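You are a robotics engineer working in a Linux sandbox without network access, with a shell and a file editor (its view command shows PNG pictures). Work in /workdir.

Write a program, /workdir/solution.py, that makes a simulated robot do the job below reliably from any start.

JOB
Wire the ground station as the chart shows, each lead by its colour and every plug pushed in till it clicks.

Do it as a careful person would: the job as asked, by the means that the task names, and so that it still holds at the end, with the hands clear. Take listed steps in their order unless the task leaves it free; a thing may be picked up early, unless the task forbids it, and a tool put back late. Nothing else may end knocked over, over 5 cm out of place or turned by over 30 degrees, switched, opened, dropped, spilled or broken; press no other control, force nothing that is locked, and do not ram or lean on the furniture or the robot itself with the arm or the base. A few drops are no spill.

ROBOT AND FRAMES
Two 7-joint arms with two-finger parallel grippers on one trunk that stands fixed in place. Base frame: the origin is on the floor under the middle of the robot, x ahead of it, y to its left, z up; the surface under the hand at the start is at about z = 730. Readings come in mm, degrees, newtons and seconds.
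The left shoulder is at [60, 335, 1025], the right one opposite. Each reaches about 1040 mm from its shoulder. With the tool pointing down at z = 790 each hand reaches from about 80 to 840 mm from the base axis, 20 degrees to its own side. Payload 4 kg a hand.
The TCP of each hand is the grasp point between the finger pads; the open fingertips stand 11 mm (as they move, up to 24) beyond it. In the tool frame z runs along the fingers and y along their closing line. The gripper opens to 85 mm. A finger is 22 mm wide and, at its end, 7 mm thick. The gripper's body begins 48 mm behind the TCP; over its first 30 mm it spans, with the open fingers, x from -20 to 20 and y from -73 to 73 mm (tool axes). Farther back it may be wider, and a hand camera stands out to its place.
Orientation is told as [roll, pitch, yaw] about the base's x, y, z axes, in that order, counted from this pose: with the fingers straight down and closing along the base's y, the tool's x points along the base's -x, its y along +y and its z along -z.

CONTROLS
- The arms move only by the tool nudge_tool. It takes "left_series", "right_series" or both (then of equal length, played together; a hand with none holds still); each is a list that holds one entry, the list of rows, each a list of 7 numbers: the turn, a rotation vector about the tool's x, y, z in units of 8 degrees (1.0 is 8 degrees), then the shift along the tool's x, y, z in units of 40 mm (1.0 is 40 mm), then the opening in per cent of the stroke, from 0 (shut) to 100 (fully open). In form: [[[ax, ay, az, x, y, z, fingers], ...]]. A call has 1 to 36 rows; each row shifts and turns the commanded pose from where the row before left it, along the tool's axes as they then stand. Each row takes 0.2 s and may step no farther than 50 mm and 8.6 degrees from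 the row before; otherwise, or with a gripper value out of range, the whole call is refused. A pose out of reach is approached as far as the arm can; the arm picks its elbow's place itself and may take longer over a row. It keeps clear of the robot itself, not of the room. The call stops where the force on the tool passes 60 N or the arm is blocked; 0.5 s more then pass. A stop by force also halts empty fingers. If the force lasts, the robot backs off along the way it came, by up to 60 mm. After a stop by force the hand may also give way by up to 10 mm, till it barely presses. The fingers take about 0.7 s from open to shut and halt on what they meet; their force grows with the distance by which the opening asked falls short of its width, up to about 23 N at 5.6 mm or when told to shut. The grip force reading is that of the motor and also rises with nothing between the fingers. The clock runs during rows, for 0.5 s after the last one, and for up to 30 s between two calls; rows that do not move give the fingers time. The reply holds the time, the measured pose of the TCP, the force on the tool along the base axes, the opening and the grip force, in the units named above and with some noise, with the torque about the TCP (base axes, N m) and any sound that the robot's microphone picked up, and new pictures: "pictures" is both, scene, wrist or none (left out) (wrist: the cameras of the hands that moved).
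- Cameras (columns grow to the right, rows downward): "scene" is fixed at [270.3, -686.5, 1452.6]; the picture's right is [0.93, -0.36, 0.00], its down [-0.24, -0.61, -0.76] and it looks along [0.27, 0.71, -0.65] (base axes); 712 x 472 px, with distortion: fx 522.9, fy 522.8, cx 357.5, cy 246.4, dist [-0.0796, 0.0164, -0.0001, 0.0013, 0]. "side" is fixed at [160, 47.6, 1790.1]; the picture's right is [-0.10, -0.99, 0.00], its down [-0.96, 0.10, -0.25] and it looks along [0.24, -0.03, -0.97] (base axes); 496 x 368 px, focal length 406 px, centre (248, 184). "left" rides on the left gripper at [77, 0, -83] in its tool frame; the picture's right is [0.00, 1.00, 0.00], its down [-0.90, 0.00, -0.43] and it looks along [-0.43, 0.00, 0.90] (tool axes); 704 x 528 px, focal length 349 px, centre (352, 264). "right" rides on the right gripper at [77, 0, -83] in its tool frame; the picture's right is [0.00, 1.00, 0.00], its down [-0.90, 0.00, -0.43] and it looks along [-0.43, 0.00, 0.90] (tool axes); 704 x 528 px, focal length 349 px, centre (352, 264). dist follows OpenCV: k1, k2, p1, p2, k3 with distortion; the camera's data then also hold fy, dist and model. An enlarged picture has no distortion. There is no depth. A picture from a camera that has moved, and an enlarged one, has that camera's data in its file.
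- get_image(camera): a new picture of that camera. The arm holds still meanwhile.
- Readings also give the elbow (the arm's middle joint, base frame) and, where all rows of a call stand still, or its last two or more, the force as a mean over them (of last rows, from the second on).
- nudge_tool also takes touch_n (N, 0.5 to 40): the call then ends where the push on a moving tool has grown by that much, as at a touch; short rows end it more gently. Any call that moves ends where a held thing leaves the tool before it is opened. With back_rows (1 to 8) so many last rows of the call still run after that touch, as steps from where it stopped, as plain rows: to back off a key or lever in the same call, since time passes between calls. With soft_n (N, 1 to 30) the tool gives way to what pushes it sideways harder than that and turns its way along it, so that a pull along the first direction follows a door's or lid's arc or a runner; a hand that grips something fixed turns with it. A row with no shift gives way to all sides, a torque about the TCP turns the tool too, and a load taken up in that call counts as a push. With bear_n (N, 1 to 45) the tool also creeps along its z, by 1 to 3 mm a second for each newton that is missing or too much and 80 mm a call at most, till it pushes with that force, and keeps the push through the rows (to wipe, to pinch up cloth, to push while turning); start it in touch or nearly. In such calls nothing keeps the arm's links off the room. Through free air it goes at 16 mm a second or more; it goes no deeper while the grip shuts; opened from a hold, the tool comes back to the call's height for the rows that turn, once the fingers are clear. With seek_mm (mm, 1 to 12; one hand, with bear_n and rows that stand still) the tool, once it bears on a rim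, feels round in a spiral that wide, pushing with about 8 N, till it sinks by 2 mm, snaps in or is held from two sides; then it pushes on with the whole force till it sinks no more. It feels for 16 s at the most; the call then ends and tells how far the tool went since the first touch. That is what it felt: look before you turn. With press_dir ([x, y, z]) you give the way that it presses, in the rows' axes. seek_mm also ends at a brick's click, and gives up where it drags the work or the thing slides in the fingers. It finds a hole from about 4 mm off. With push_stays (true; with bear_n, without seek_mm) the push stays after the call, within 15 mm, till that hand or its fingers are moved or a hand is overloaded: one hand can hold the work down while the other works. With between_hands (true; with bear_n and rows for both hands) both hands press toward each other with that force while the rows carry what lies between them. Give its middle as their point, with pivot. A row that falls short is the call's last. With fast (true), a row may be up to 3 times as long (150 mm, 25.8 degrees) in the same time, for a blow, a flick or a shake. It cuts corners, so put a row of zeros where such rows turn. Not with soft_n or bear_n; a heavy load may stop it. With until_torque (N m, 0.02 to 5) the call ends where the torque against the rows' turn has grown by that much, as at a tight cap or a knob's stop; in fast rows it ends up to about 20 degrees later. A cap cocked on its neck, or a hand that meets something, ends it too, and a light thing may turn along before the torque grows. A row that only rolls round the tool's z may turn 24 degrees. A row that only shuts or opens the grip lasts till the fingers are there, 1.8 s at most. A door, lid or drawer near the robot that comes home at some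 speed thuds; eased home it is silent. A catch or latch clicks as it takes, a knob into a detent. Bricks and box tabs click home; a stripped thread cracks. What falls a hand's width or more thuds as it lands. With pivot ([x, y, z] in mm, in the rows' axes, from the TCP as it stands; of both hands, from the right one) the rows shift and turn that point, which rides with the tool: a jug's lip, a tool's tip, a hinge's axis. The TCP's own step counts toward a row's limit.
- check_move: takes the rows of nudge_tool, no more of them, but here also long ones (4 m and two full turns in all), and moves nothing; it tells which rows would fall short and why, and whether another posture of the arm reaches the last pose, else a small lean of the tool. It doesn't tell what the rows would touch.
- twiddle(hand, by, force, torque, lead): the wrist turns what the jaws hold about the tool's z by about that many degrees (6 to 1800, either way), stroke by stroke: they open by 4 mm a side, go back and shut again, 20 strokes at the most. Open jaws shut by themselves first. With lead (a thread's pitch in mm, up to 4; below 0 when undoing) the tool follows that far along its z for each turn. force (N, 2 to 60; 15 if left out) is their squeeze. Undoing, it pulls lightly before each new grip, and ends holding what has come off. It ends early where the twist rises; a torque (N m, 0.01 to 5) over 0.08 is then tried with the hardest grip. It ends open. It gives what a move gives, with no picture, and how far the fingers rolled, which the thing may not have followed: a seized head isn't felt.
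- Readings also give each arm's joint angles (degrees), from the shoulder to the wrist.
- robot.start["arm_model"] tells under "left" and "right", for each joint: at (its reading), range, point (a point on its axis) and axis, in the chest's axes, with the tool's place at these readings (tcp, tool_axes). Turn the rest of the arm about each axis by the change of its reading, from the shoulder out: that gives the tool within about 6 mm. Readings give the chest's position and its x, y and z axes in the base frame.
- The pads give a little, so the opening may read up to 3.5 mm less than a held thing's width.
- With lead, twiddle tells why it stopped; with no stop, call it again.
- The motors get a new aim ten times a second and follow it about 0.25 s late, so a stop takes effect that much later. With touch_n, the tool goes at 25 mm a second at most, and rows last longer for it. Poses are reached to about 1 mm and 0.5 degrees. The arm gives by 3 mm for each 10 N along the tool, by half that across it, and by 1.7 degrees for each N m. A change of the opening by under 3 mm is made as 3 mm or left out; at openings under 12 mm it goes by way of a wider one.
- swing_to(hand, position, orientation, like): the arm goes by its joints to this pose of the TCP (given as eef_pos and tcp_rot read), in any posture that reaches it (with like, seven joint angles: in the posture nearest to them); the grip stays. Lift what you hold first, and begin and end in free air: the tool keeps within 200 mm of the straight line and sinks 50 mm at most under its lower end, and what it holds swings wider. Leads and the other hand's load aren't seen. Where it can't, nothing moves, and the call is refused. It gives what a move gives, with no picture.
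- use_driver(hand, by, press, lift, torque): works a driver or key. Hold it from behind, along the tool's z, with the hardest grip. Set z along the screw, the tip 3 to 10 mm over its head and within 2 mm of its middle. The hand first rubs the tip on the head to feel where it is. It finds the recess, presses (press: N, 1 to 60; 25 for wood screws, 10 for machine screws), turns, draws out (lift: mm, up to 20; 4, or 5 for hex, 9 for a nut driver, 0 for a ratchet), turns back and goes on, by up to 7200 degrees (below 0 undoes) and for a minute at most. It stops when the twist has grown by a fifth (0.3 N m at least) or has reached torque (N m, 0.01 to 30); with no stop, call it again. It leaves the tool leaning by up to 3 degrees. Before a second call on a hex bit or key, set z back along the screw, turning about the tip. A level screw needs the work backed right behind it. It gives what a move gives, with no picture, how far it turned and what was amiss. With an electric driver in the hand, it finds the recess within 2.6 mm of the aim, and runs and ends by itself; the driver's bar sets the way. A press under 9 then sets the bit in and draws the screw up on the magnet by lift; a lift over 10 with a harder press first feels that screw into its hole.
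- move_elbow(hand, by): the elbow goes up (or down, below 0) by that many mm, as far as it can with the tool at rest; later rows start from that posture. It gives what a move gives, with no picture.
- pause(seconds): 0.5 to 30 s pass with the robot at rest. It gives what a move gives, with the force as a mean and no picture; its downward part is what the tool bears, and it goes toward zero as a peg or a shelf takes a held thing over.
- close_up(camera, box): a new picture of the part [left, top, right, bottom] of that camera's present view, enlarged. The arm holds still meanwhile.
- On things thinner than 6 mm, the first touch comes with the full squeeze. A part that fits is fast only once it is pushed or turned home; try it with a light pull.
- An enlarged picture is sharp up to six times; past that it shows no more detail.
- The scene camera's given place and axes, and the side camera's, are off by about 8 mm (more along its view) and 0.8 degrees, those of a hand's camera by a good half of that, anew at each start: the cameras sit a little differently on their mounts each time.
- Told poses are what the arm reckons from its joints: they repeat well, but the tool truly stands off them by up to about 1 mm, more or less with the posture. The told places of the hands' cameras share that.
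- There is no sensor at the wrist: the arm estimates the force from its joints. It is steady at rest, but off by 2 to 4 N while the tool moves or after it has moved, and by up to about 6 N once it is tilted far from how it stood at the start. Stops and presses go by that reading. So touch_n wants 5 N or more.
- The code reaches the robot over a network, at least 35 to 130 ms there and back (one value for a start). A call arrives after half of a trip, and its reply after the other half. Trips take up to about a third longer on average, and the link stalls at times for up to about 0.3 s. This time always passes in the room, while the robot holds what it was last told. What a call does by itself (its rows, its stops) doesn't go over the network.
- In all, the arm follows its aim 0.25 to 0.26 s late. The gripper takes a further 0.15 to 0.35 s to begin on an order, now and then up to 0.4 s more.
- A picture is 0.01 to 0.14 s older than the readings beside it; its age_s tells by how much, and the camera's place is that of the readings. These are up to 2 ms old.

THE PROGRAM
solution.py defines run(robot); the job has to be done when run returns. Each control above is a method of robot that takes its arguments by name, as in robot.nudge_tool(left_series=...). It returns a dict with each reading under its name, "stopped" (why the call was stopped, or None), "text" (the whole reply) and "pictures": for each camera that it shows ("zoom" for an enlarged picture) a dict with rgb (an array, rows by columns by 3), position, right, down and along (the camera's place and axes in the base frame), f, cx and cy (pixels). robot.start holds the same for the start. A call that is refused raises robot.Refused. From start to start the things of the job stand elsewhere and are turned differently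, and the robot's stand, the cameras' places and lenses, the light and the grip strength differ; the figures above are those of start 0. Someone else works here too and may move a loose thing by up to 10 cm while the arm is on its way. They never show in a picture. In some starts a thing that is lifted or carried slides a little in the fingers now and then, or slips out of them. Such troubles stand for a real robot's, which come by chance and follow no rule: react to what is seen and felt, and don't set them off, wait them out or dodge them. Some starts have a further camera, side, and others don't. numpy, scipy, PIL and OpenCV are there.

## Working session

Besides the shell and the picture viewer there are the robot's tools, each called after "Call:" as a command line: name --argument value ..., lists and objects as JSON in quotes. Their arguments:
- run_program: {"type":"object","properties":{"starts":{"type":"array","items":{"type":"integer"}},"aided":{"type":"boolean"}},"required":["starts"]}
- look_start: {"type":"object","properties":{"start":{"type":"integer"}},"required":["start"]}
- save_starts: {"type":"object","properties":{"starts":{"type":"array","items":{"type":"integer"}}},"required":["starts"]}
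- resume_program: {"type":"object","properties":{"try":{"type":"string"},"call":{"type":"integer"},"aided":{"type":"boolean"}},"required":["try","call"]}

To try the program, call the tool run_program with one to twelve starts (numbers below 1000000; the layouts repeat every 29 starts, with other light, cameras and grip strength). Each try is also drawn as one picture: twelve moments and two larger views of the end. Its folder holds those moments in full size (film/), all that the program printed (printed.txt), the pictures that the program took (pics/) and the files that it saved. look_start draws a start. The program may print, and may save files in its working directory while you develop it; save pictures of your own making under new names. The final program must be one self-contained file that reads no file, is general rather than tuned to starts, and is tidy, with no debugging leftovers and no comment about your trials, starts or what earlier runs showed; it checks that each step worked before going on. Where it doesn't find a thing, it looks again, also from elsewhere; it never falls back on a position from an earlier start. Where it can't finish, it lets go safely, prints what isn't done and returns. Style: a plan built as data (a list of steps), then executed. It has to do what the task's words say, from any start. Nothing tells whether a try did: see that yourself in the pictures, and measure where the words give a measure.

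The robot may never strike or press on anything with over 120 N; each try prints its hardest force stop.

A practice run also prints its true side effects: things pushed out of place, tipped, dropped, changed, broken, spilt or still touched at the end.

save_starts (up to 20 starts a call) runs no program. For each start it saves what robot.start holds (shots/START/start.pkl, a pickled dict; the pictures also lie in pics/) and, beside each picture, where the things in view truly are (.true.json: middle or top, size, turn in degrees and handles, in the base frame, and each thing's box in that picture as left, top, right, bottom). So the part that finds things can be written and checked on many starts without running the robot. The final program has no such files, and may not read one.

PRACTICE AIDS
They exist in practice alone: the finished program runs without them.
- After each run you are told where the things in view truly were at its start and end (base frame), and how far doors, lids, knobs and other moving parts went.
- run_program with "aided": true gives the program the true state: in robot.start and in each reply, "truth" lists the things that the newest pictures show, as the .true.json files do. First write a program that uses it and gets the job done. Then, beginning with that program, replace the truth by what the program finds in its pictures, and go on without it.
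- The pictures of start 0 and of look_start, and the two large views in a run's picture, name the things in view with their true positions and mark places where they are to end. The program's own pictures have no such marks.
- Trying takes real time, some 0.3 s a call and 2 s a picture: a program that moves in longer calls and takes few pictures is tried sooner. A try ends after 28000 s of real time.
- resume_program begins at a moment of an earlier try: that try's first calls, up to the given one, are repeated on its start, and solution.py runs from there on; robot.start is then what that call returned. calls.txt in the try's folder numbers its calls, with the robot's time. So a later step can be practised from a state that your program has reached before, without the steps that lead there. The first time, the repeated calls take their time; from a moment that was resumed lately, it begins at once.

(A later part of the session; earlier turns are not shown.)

View /workdir/dev/sheet_scene_0.jpg

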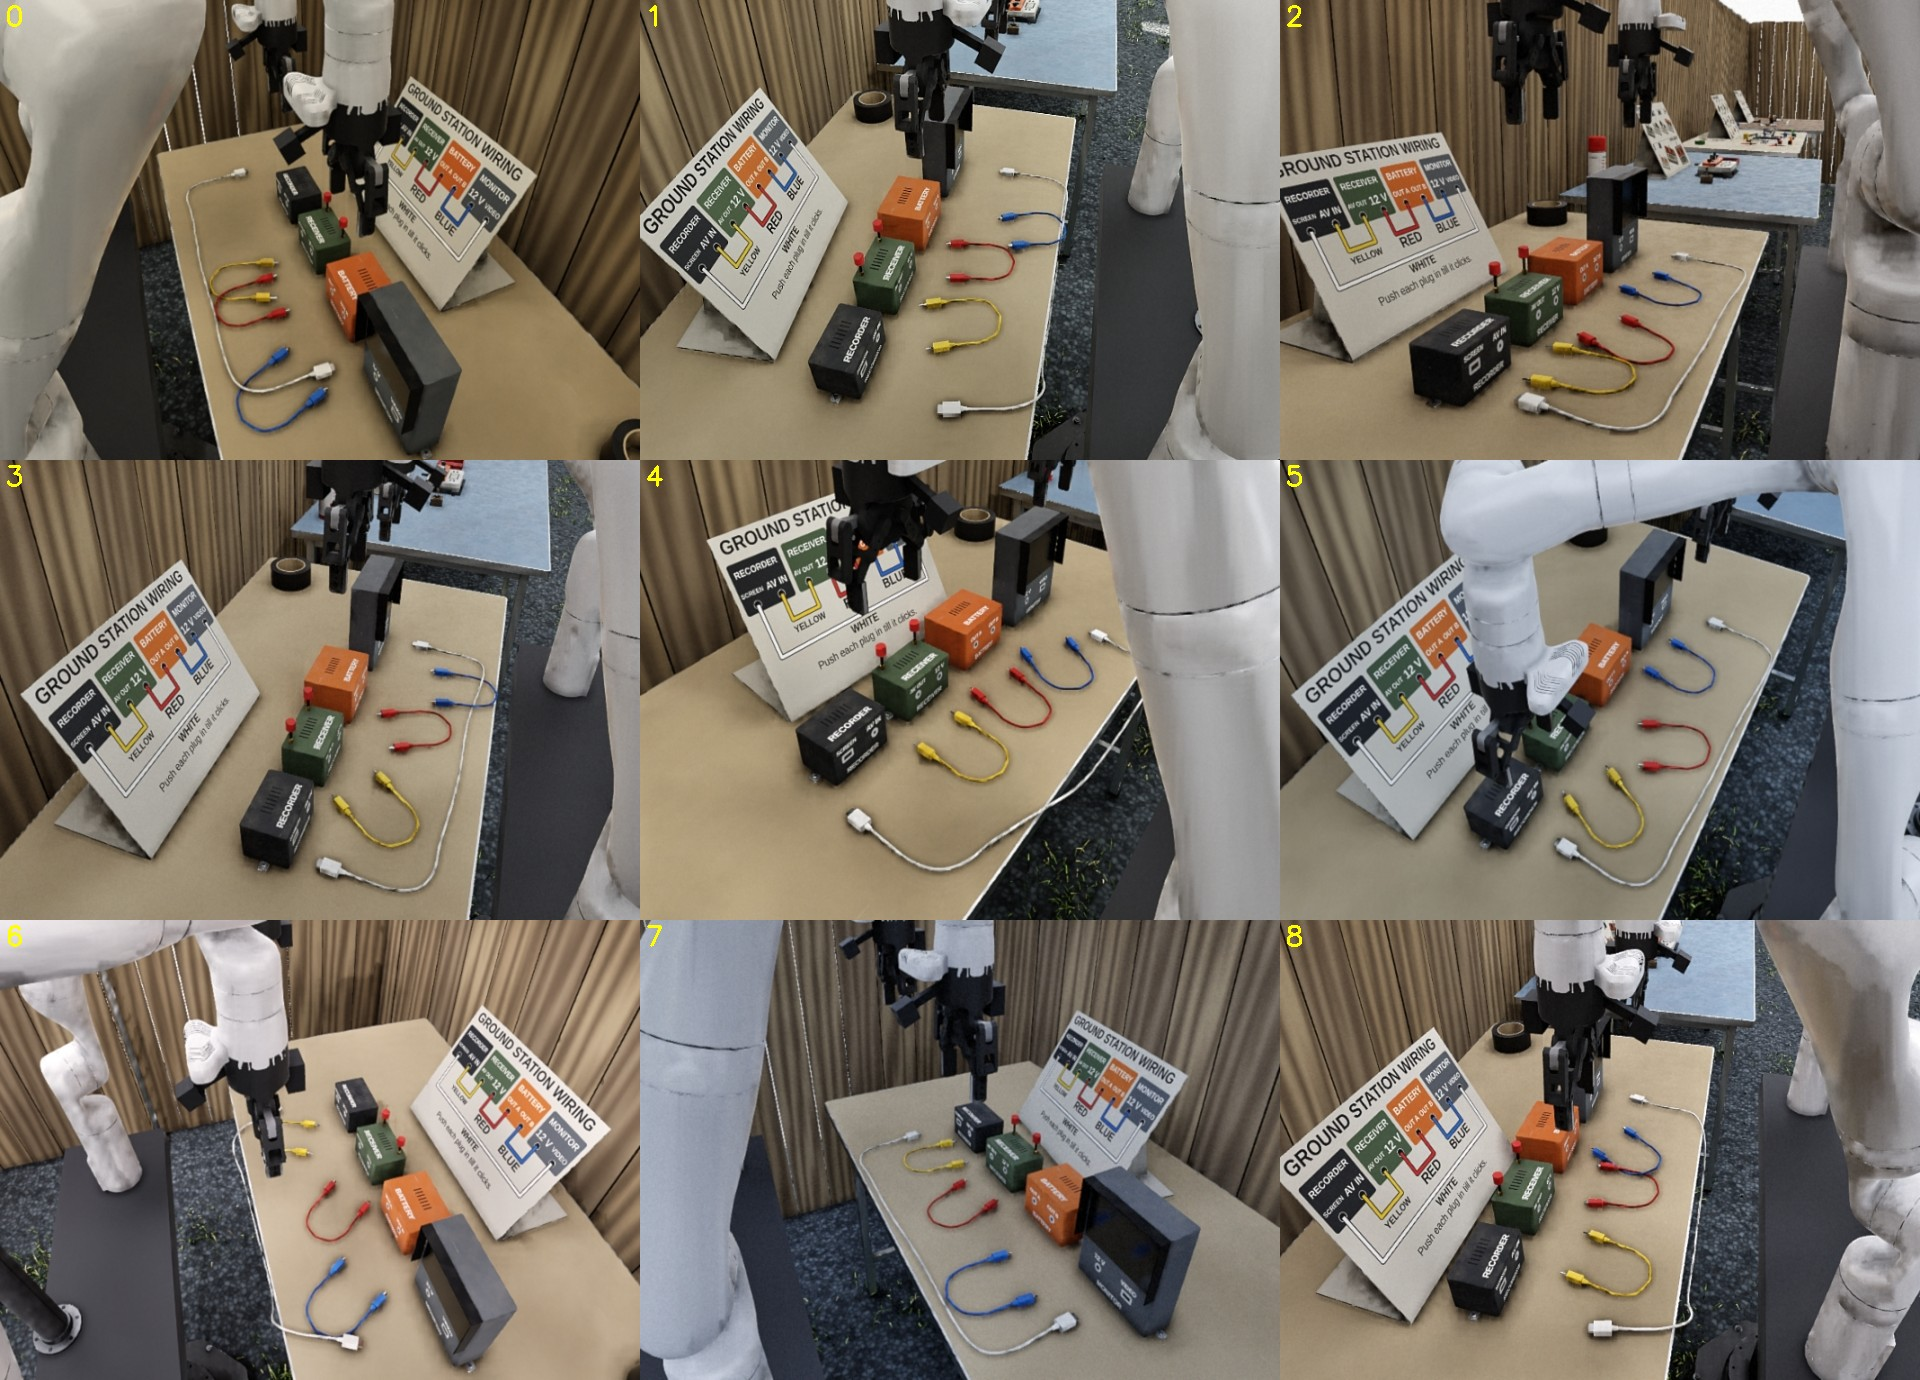

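View /workdir/dev/sheet_side_0.jpg

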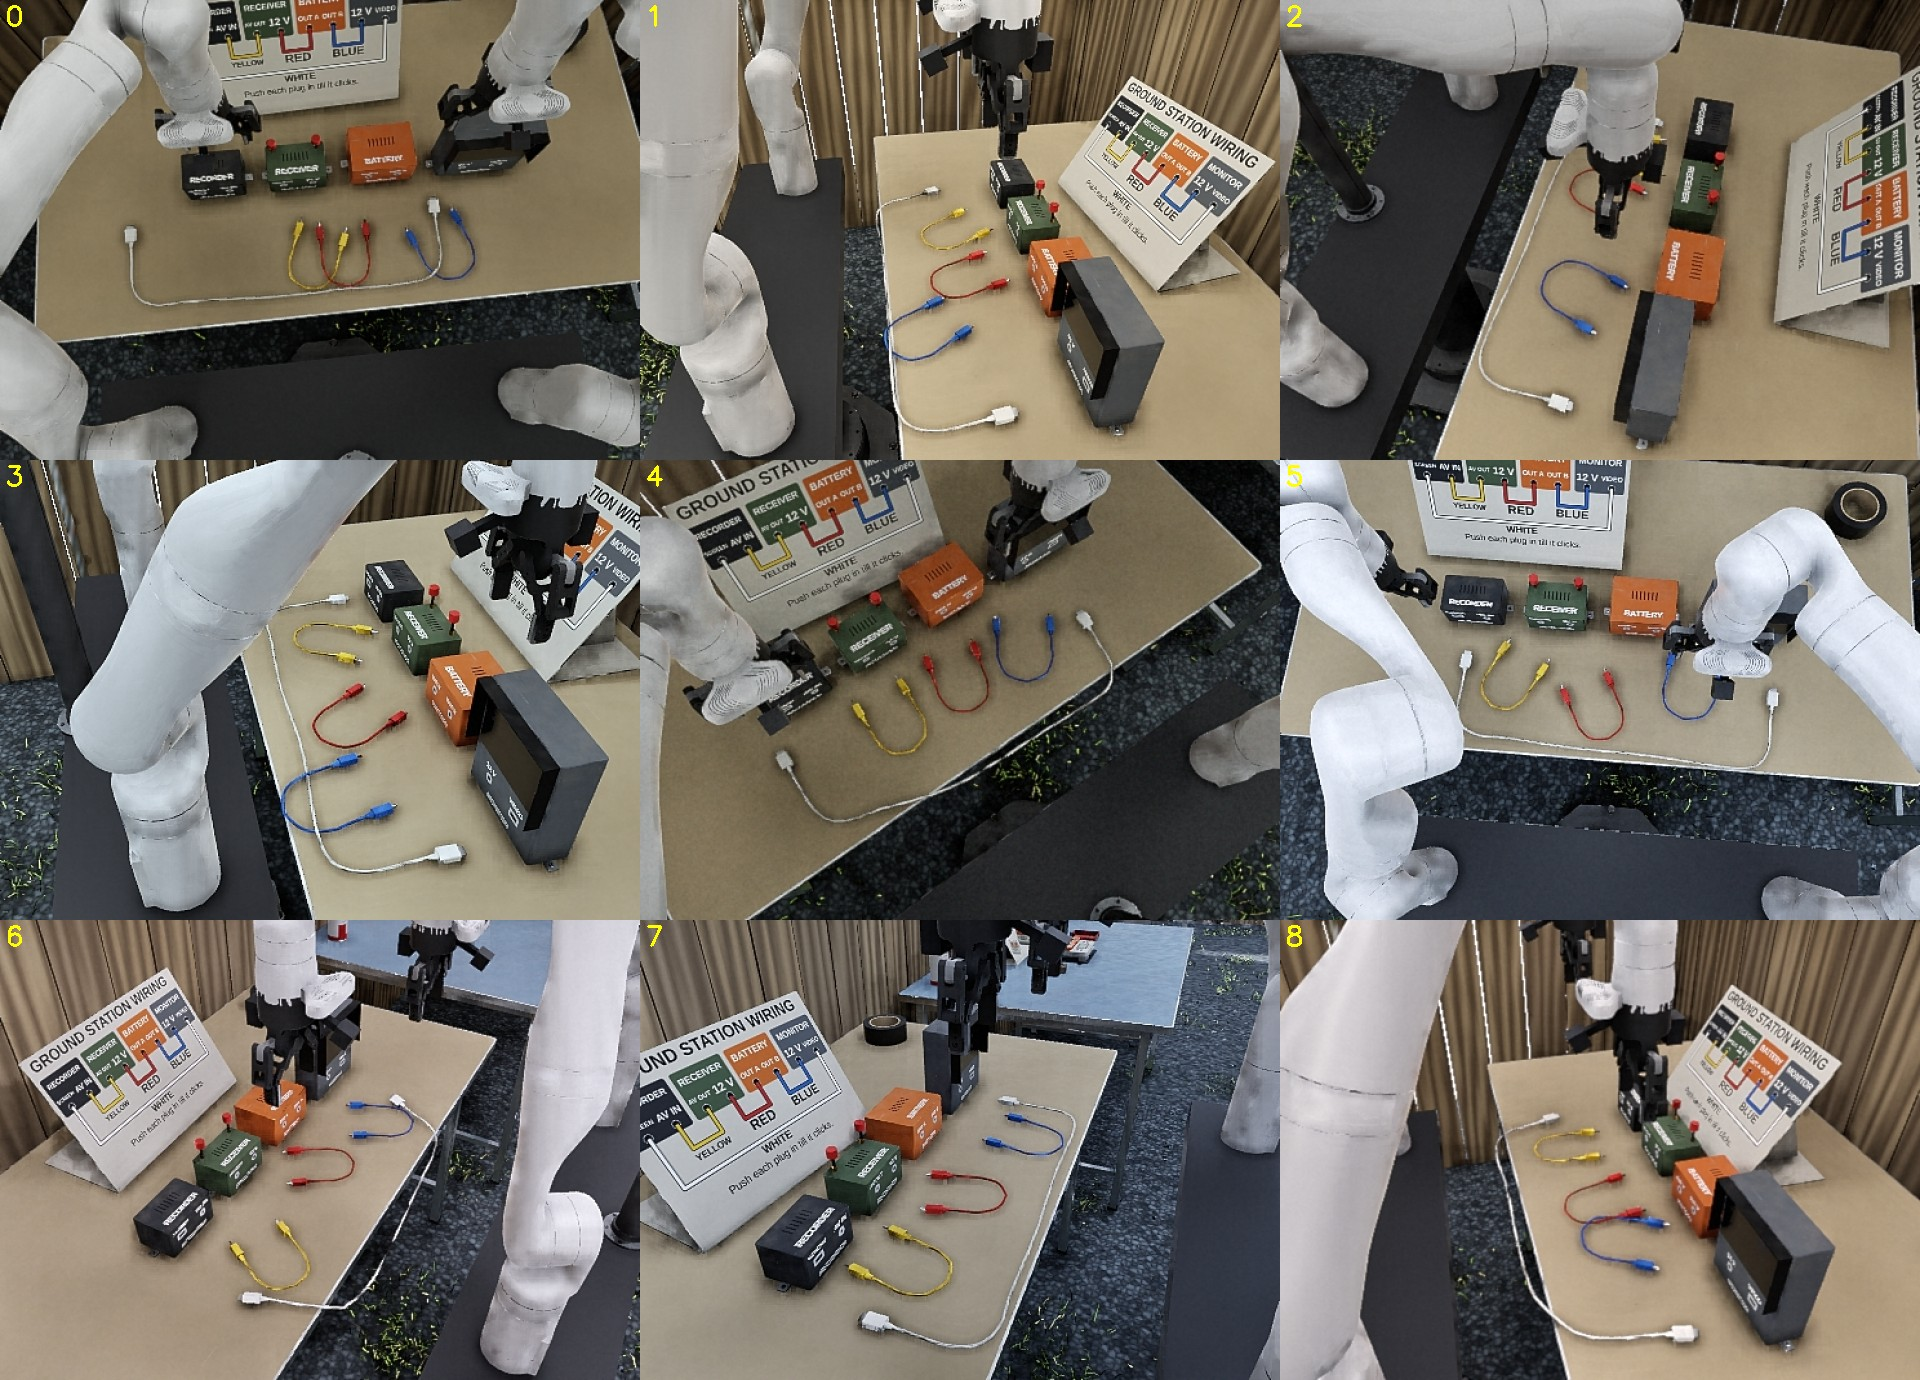

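View /workdir/dev/sheet_scene_9.jpg

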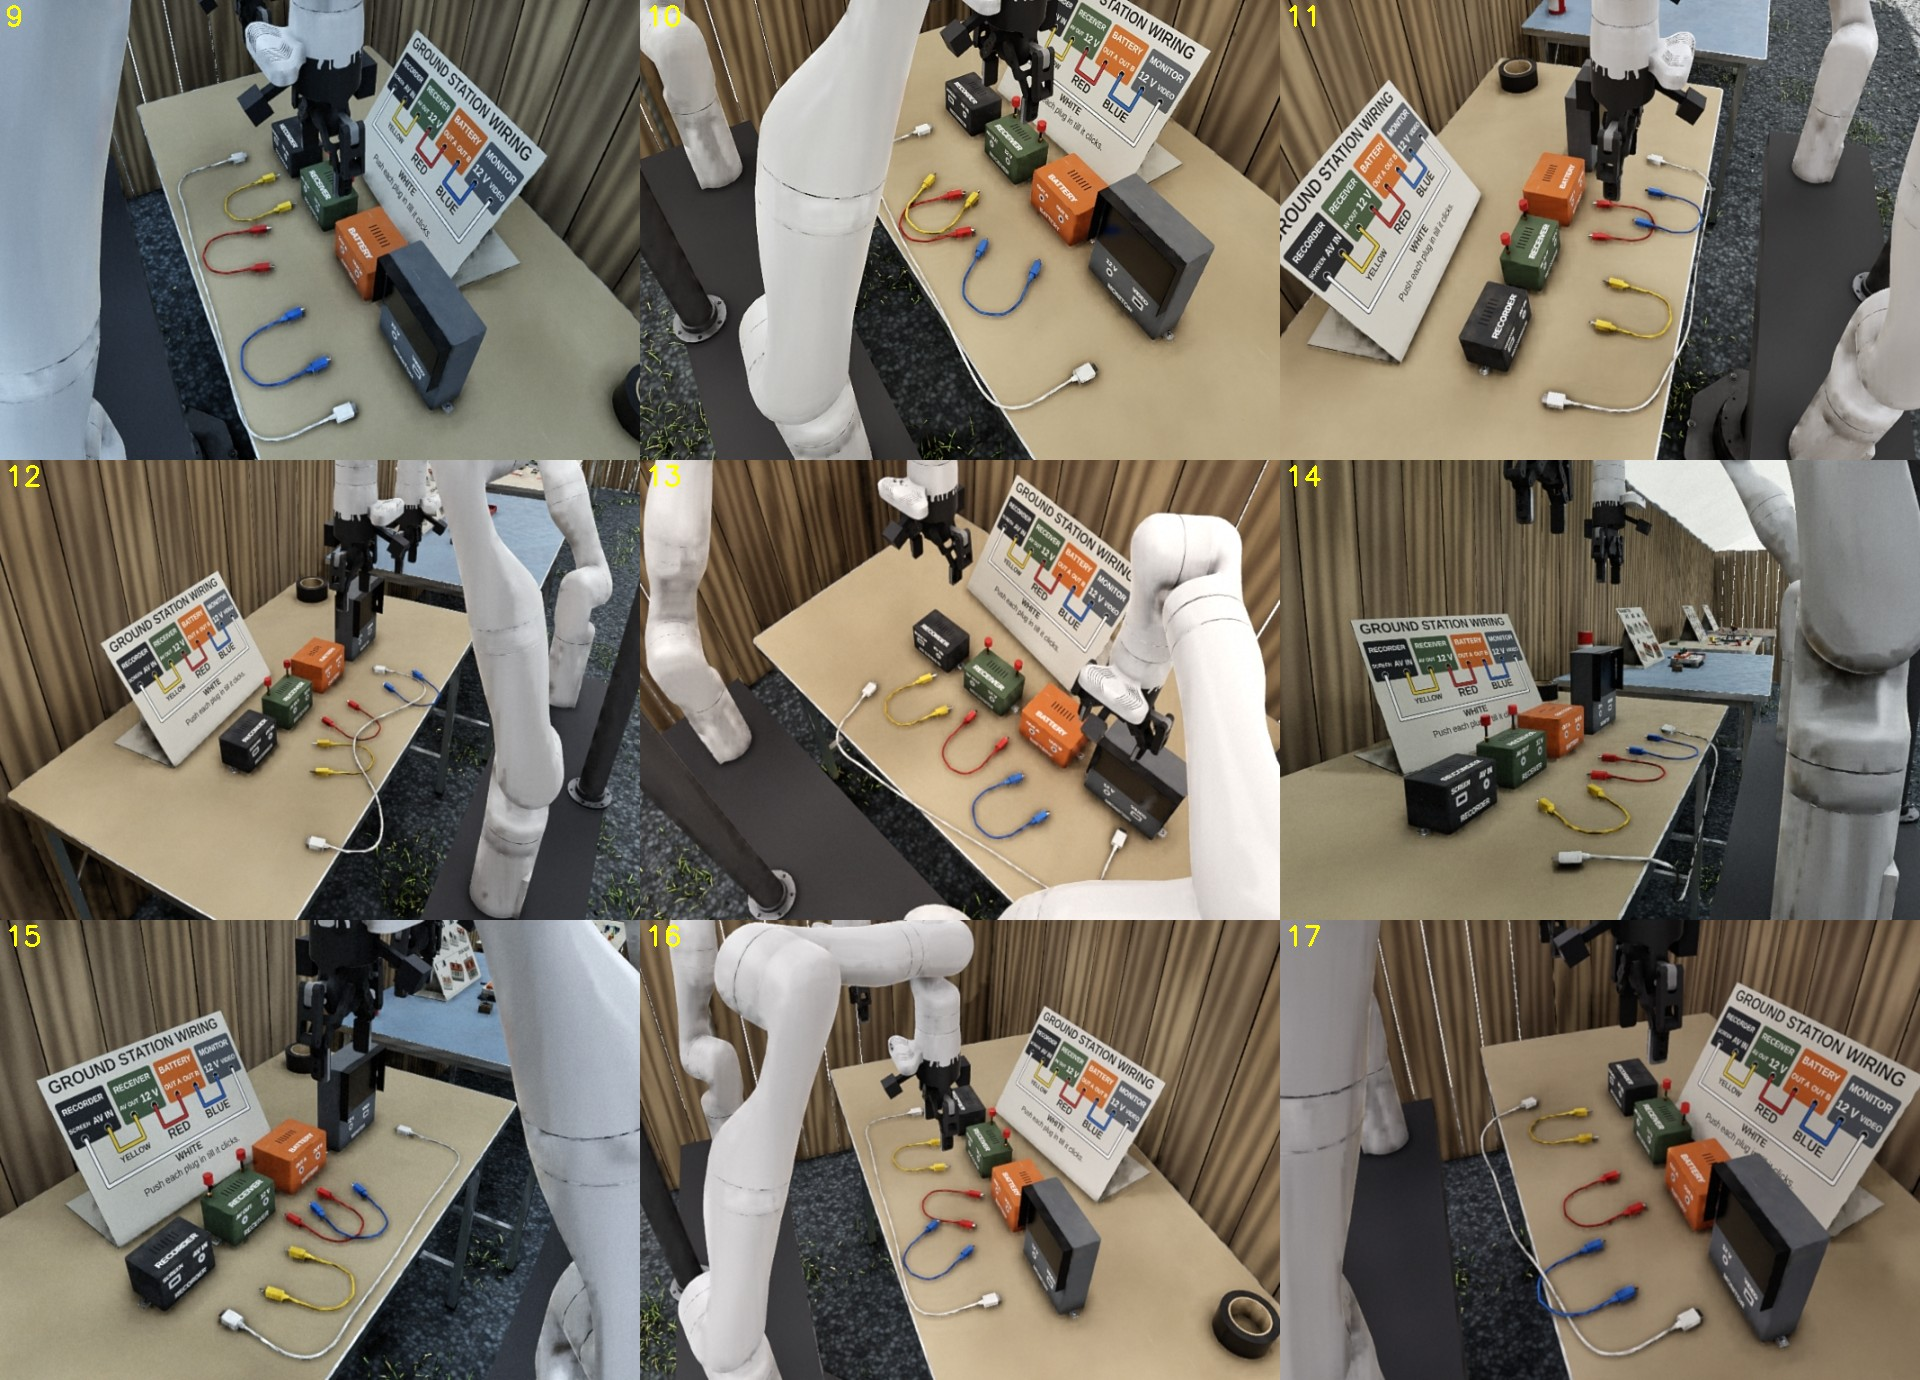

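View /workdir/dev/sheet_scene_18.jpg

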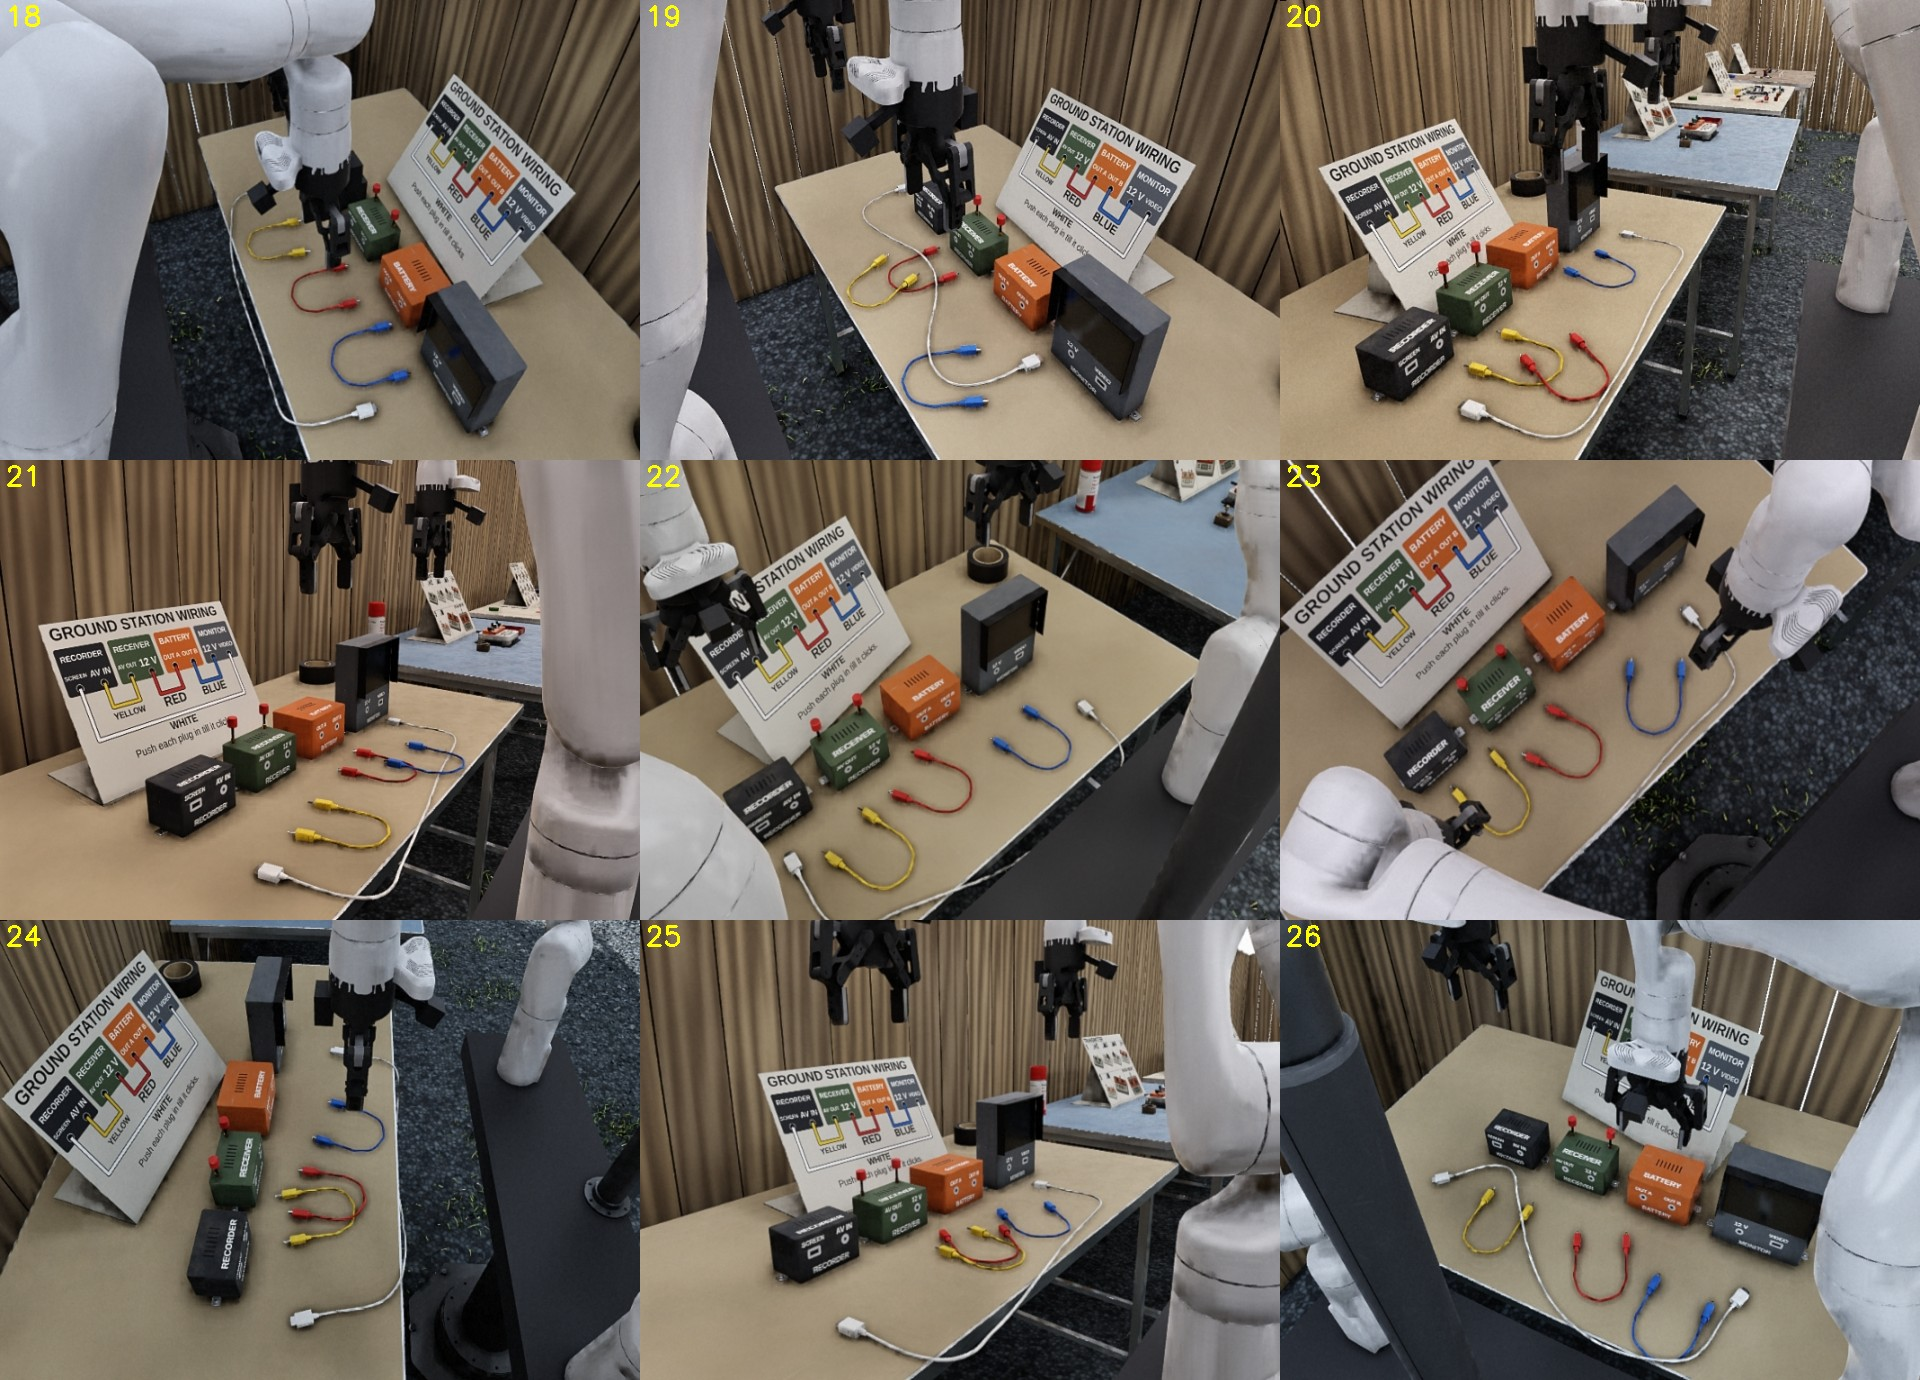

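```bash
cd /workdir; cat > dev/lib0.py <<'EOF'
import numpy as np, cv2, pickle
from scipy.spatial.transform import Rotation as Rot
R0 = np.diag([-1.0, 1.0, -1.0])
def rot_of(rpy):
    return Rot.from_euler('xyz', rpy, degrees=True).as_matrix() @ R0
def rpy_of(R):
    return Rot.from_matrix(R @ R0.T).as_euler('xyz', degrees=True)
def tool(yaw=0, lean=0):
    return rot_of([0, -lean, yaw])
class Rig:
    def __init__(s, robot):
        s.robot = robot; s.last = robot.start
        s.open = {h: min(100, robot.start[h+'_gripper_width']/85*100) for h in ('left','right')}
        s.saved = []
    def pose(s, h):
        return np.array(s.last[h+'_eef_pos'], float), rot_of(s.last[h+'_tcp_rot'])
    def rows(s, h, way, step=45, turn=8):
        p, R = s.pose(h); rows = []
        for (p1, R1) in way:
            p1 = np.array(p1, float)
            rv = Rot.from_matrix(R.T @ R1).as_rotvec()
            n = int(max(1, np.ceil(np.linalg.norm(p1-p)/step), np.ceil(np.degrees(np.linalg.norm(rv))/turn)))
            d = (p1-p)/n
            for i in range(n):
                rows.append([float(v) for v in np.r_[np.degrees(rv)/n/8, R.T @ d/40, s.open[h]]])
                R = R @ Rot.from_rotvec(rv/n).as_matrix()
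            p = p1
        return rows
    def go(s, h, p, R, step=45, width=None, rest=0, **kw):
        if width is not None: s.open[h] = width/85*100
        rows = s.rows(h, [(p, R)], step) + [[0,0,0,0,0,0,s.open[h]]]*rest
        r = s.robot.nudge_tool(**{h+'_series': [rows]}, **kw); s.last = r
        q, Q = s.pose(h)
        print(h, 'go', np.round(p,1), 'err', np.round(q-p,1), np.round(np.degrees(Rot.from_matrix(Q@R.T).as_rotvec()),1), 'F', r[h+'_contact_force'], 'w', r[h+'_gripper_width'], r['stopped'], 't', r['clock'])
        return r
    def snap(s, cam, box=None, tag=''):
        r = s.robot.get_image(camera=cam) if box is None else s.robot.close_up(camera=cam, box=box)
        pic = list(r['pictures'].values())[0]
        s.saved.append((tag, cam, pic, {k:v for k,v in s.last.items() if k not in ('pictures','arm_model')}))
        return pic
    def dump(s):
        pickle.dump(s.saved, open('saved.pkl','wb'))
EOF
cat > dev/e1.py <<'EOF'
def run(robot):
    g = Rig(robot)
    r = g.go('right', [420,-230,950], tool(0,40))
    print(r['text']); print(r.keys())
    g.go('right', [420,-230,950], tool(0,40))
    g.go('left', [420,200,950], tool(0,40))
    r = robot.get_image(camera='left'); print(r['text'], r.keys())
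    for y in (190, 50):
        g.go('left', [460,y,820], tool(0,45))
        g.snap('left')
        g.snap('left', [252,190,452,340])
    g.go('left', [420,250,950], tool(0,40))
    for y in (-85, -250):
        g.go('right', [460,y,820], tool(0,45))
        g.snap('right')
        g.snap('right', [252,190,452,340])
    g.go('right', [450,-225,800], tool(0,0))
    g.snap('right'); g.snap('right', [252,190,452,340])
    g.go('right', [440,0,800], tool(0,0))
    g.snap('right'); g.snap('right', [252,160,452,310])
    g.go('right', [420,-30,900], tool(0,0), width=13, rest=4)
    g.go('left', [420,250,1000], tool(-90,40))
    g.snap('left')
    g.go('left', [420,250,1000], tool(-90,65))
    g.snap('left')
    g.dump()
EOF
cat dev/lib0.py dev/e1.py > solution.py
```

```text
(no output)
```

Call:
run_program --starts '[0]'

```text
start 0: the program ran to its end; ended at 30 s after 28 calls; force stops 0; side effects: none; picture: runs/003_start0/film.png
truly, at the start (base frame, mm): yellow lead middle [346.0, 42.0, 733.0]; yellow plug middle [437.0, 58.0, 736.0], turned -111.0 degrees; yellow plug middle [403.0, -30.0, 736.0], turned -111.0 degrees; red lead middle [343.0, -30.0, 734.0]; red plug middle [421.0, 17.0, 736.0], turned -90.0 degrees; red plug middle [419.0, -78.0, 736.0], turned -91.0 degrees; blue lead middle [336.0, -245.0, 733.0]; blue plug middle [392.0, -169.0, 736.0], turned -70.0 degrees; blue plug middle [428.0, -267.0, 736.0], turned -70.0 degrees; white lead middle [323.0, 89.0, 733.0]; white plug middle [457.0, 404.0, 736.0], turned -90.0 degrees; white plug middle [454.0, -226.0, 736.0], turned -92.0 degrees; wiring chart middle [810.0, 24.0, 863.0], turned -88.0 degrees
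truly, at the end (base frame, mm): yellow lead middle [346.0, 42.0, 733.0]; yellow plug middle [437.0, 58.0, 736.0], turned -111.0 degrees; yellow plug middle [403.0, -30.0, 736.0], turned -111.0 degrees; red lead middle [343.0, -30.0, 734.0]; red plug middle [421.0, 17.0, 736.0], turned -90.0 degrees; red plug middle [419.0, -78.0, 736.0], turned -91.0 degrees; blue lead middle [336.0, -245.0, 733.0]; blue plug middle [392.0, -169.0, 736.0], turned -70.0 degrees; blue plug middle [428.0, -267.0, 736.0], turned -70.0 degrees; white lead middle [323.0, 89.0, 733.0]; white plug middle [457.0, 404.0, 736.0], turned -90.0 degrees; white plug middle [454.0, -226.0, 736.0], turned -92.0 degrees; wiring chart middle [810.0, 24.0, 863.0], turned -88.0 degrees
0.1 -0.1 -0.2] F [0.0, -1.5, 0.8] w 85.2 None t 3.0
clock: 3.0
left_eef_pos: [517.0, 166.8, 1035.0]
left_tcp_rot: [-0.1, 0.1, 0.0]
left_contact_force: [-0.2, 0.8, -0.4]
left_ft_torque: [-0.17, -0.13, 0.07]
left_gripper_width: 85.2
left_grasp_force: 0.1
left_joint angles: [-3.5, 29.9, -39.2, 75.4, 18.5, 81.0, 145.3]
left_elbow: [264.9, 349.0, 1392.1]
right_eef_pos: [420.1, -230.2, 950.8]
right_tcp_rot: [-0.1, -40.1, -0.1]
right_contact_force: [0.0, -1.5, 0.8]
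right_ft_torque: [-0.03, 0.0, 0.12]
right_gripper_width: 85.2
right_grasp_force: 0.0
right_joint angles: [-33.8, 8.0, -69.8, 142.3, 92.4, 28.4, 63.0]
right_elbow: [98.0, -367.0, 1441.9]
right joints allow a turn about the tool's z of: [240.0, -110.0]
chest position: [-0.1, -0.2, 1024.6]
chest axes: [[1.0, 0.0, 0.0], [0.0, 1.0, 0.0], [0.0, 0.0, 1.0]]
dict_keys(['stopped', 'text', 'clock', 'left_eef_pos', 'left_tcp_rot', 'left_contact_force', 'left_ft_torque', 'left_gripper_width', 'left_grasp_force', 'left_joint angles', 'left_elbow', 'right_eef_pos', 'right_tcp_rot', 'right_contact_force', 'right_ft_torque', 'right_gripper_width', 'right_grasp_force', 'right_joint angles', 'right_elbow', "right joints allow a turn about the tool's z of", 'chest position', 'chest axes', 'pictures'])
right go [ 420 -230  950] err [-0.2  0.2 -0.6] [-0.1  0.  -0.2] F [0.8, -0.6, 0.5] w 85.2 None t 3.7
left go [420 200 950] err [ 0.  -0.8 -0.1] [ 0.1 -0.1 -0.2] F [1.1, 1.3, -0.9] w 85.2 None t 6.2
taken dict_keys(['stopped', 'text', 'taken', 'pictures'])
left go [460 190 820] err [-11.8   2.9  43.9] [0.2 2.1 0.2] F [0.3, 1.8, -1.4] w 85.2 None t 9.8
left go [460  50 820] err [ 1.  -0.5  0. ] [ 0.1 -0.2  0.1] F [0.6, 2.7, -3.0] w 85.2 None t 11.2
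left go [420 250 950] err [-0.6  0.6 -0.3] [-0.1  0.2 -0.3] F [2.0, 1.1, -2.7] w 85.2 None t 13.1
right go [460 -85 820] err [-1.4  0.7 -0.1] [0.1 0.1 0.4] F [0.8, -1.8, 1.2] w 85.2 None t 15.1
right go [ 460 -250  820] err [-0.3 69.   0.4] [ 0.1 -0.1 -0.1] F [-0.4, 0.0, 1.1] w 85.2 None t 17.2
right go [ 450 -225  800] err [0.3 0.9 0.3] [0.1 0.  0.2] F [-0.5, 0.1, 1.3] w 85.2 None t 19.1
right go [440   0 800] err [ 0.4  0.4 -1.1] [-0.4  0.2 -0.1] F [-0.8, -2.2, 1.0] w 85.2 None t 20.8
right go [420 -30 900] err [-0.3 -1.1 -0.1] [ 0.2 -0.1 -0.1] F [0.4, -0.2, 0.1] w 12.8 None t 22.9
left go [ 420  250 1000] err [ 0.3  1.2 -0.6] [-0.2 -0.1  0.1] F [0.7, 1.7, -0.6] w 85.2 None t 28.5
left go [ 420  250 1000] err [ 0.2 -0.4  0.8] [-0.1  0.1 -0.2] F [0.1, 2.7, -1.3] w 85.2 None t 29.9
```

```bash
cd /workdir; ls -R runs/003_start0 | head -70; cat runs/003_start0/calls.txt | head -40; cat > dev/mont.py <<'EOF'
import sys, cv2, numpy as np
def mont(files, out, cols=3, w=640):
    ims=[]
    for f in files:
        im=cv2.imread(f) if isinstance(f,str) else f
        h=int(w*0.75)
        s=min(w/im.shape[1],h/im.shape[0])
        im=cv2.resize(im,None,fx=s,fy=s,interpolation=cv2.INTER_AREA if s<1 else cv2.INTER_CUBIC)
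        c=np.zeros((h,w,3),np.uint8); c[:im.shape[0],:im.shape[1]]=im[:h,:w]
        if isinstance(f,str): cv2.putText(c,f.split('/')[-1],(4,16),0,0.5,(0,255,255),1)
        ims.append(c)
    while len(ims)%cols: ims.append(np.zeros_like(ims[0]))
    cv2.imwrite(out,np.vstack([np.hstack(ims[i:i+cols]) for i in range(0,len(ims),cols)]),[1,92])
if __name__=='__main__':
    mont(sys.argv[4:],sys.argv[1],int(sys.argv[2]),int(sys.argv[3]))
EOF
python3 dev/mont.py dev/m.jpg 3 660 $(ls runs/003_start0/pics/*.png | grep -v 000_ | head -9); python3 dev/mont.py dev/m2.jpg 3 660 $(ls runs/003_start0/pics/*.png | grep -v 000_ | tail -6)
```

```text
runs/003_start0:
calls.txt
film
film.png
pics
printed.txt
saved.pkl
solution.py

runs/003_start0/film:
00_0s.png
01_6s.png
02_6s.png
03_11s.png
04_11s.png
05_17s.png
06_17s.png
07_23s.png
08_23s.png
09_28s.png
10_28s.png
11_30s.png

runs/003_start0/pics:
000_left.json
000_left.png
000_right.json
000_right.png
000_scene.json
000_scene.png
000_side.json
000_side.png
005_left.json
005_left.png
007_left.json
007_left.png
008_zoom.json
008_zoom.png
010_left.json
010_left.png
012_zoom.json
012_zoom.png
015_right.json
015_right.png
016_zoom.json
016_zoom.png
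019_right.json
019_right.png
020_zoom.json
020_zoom.png
022_right.json
022_right.png
023_zoom.json
023_zoom.png
025_right.json
025_right.png
026_zoom.json
026_zoom.png
031_left.json
031_left.png
033_left.json
033_left.png
1 3.0 s nudge_tool
2 3.7 s nudge_tool
3 6.2 s nudge_tool
4 6.3 s get_image
5 9.8 s nudge_tool
6 9.8 s get_image
7 9.8 s close_up
8 11.2 s nudge_tool
9 11.2 s get_image
10 11.3 s close_up
11 13.1 s nudge_tool
12 15.1 s nudge_tool
13 15.1 s get_image
14 15.1 s close_up
15 17.2 s nudge_tool
16 17.2 s get_image
17 17.3 s close_up
18 19.1 s nudge_tool
19 19.2 s get_image
20 19.2 s close_up
21 20.8 s nudge_tool
22 20.8 s get_image
23 20.9 s close_up
24 22.9 s nudge_tool
25 28.5 s nudge_tool
26 28.5 s get_image
27 29.9 s nudge_tool
28 29.9 s get_image
```

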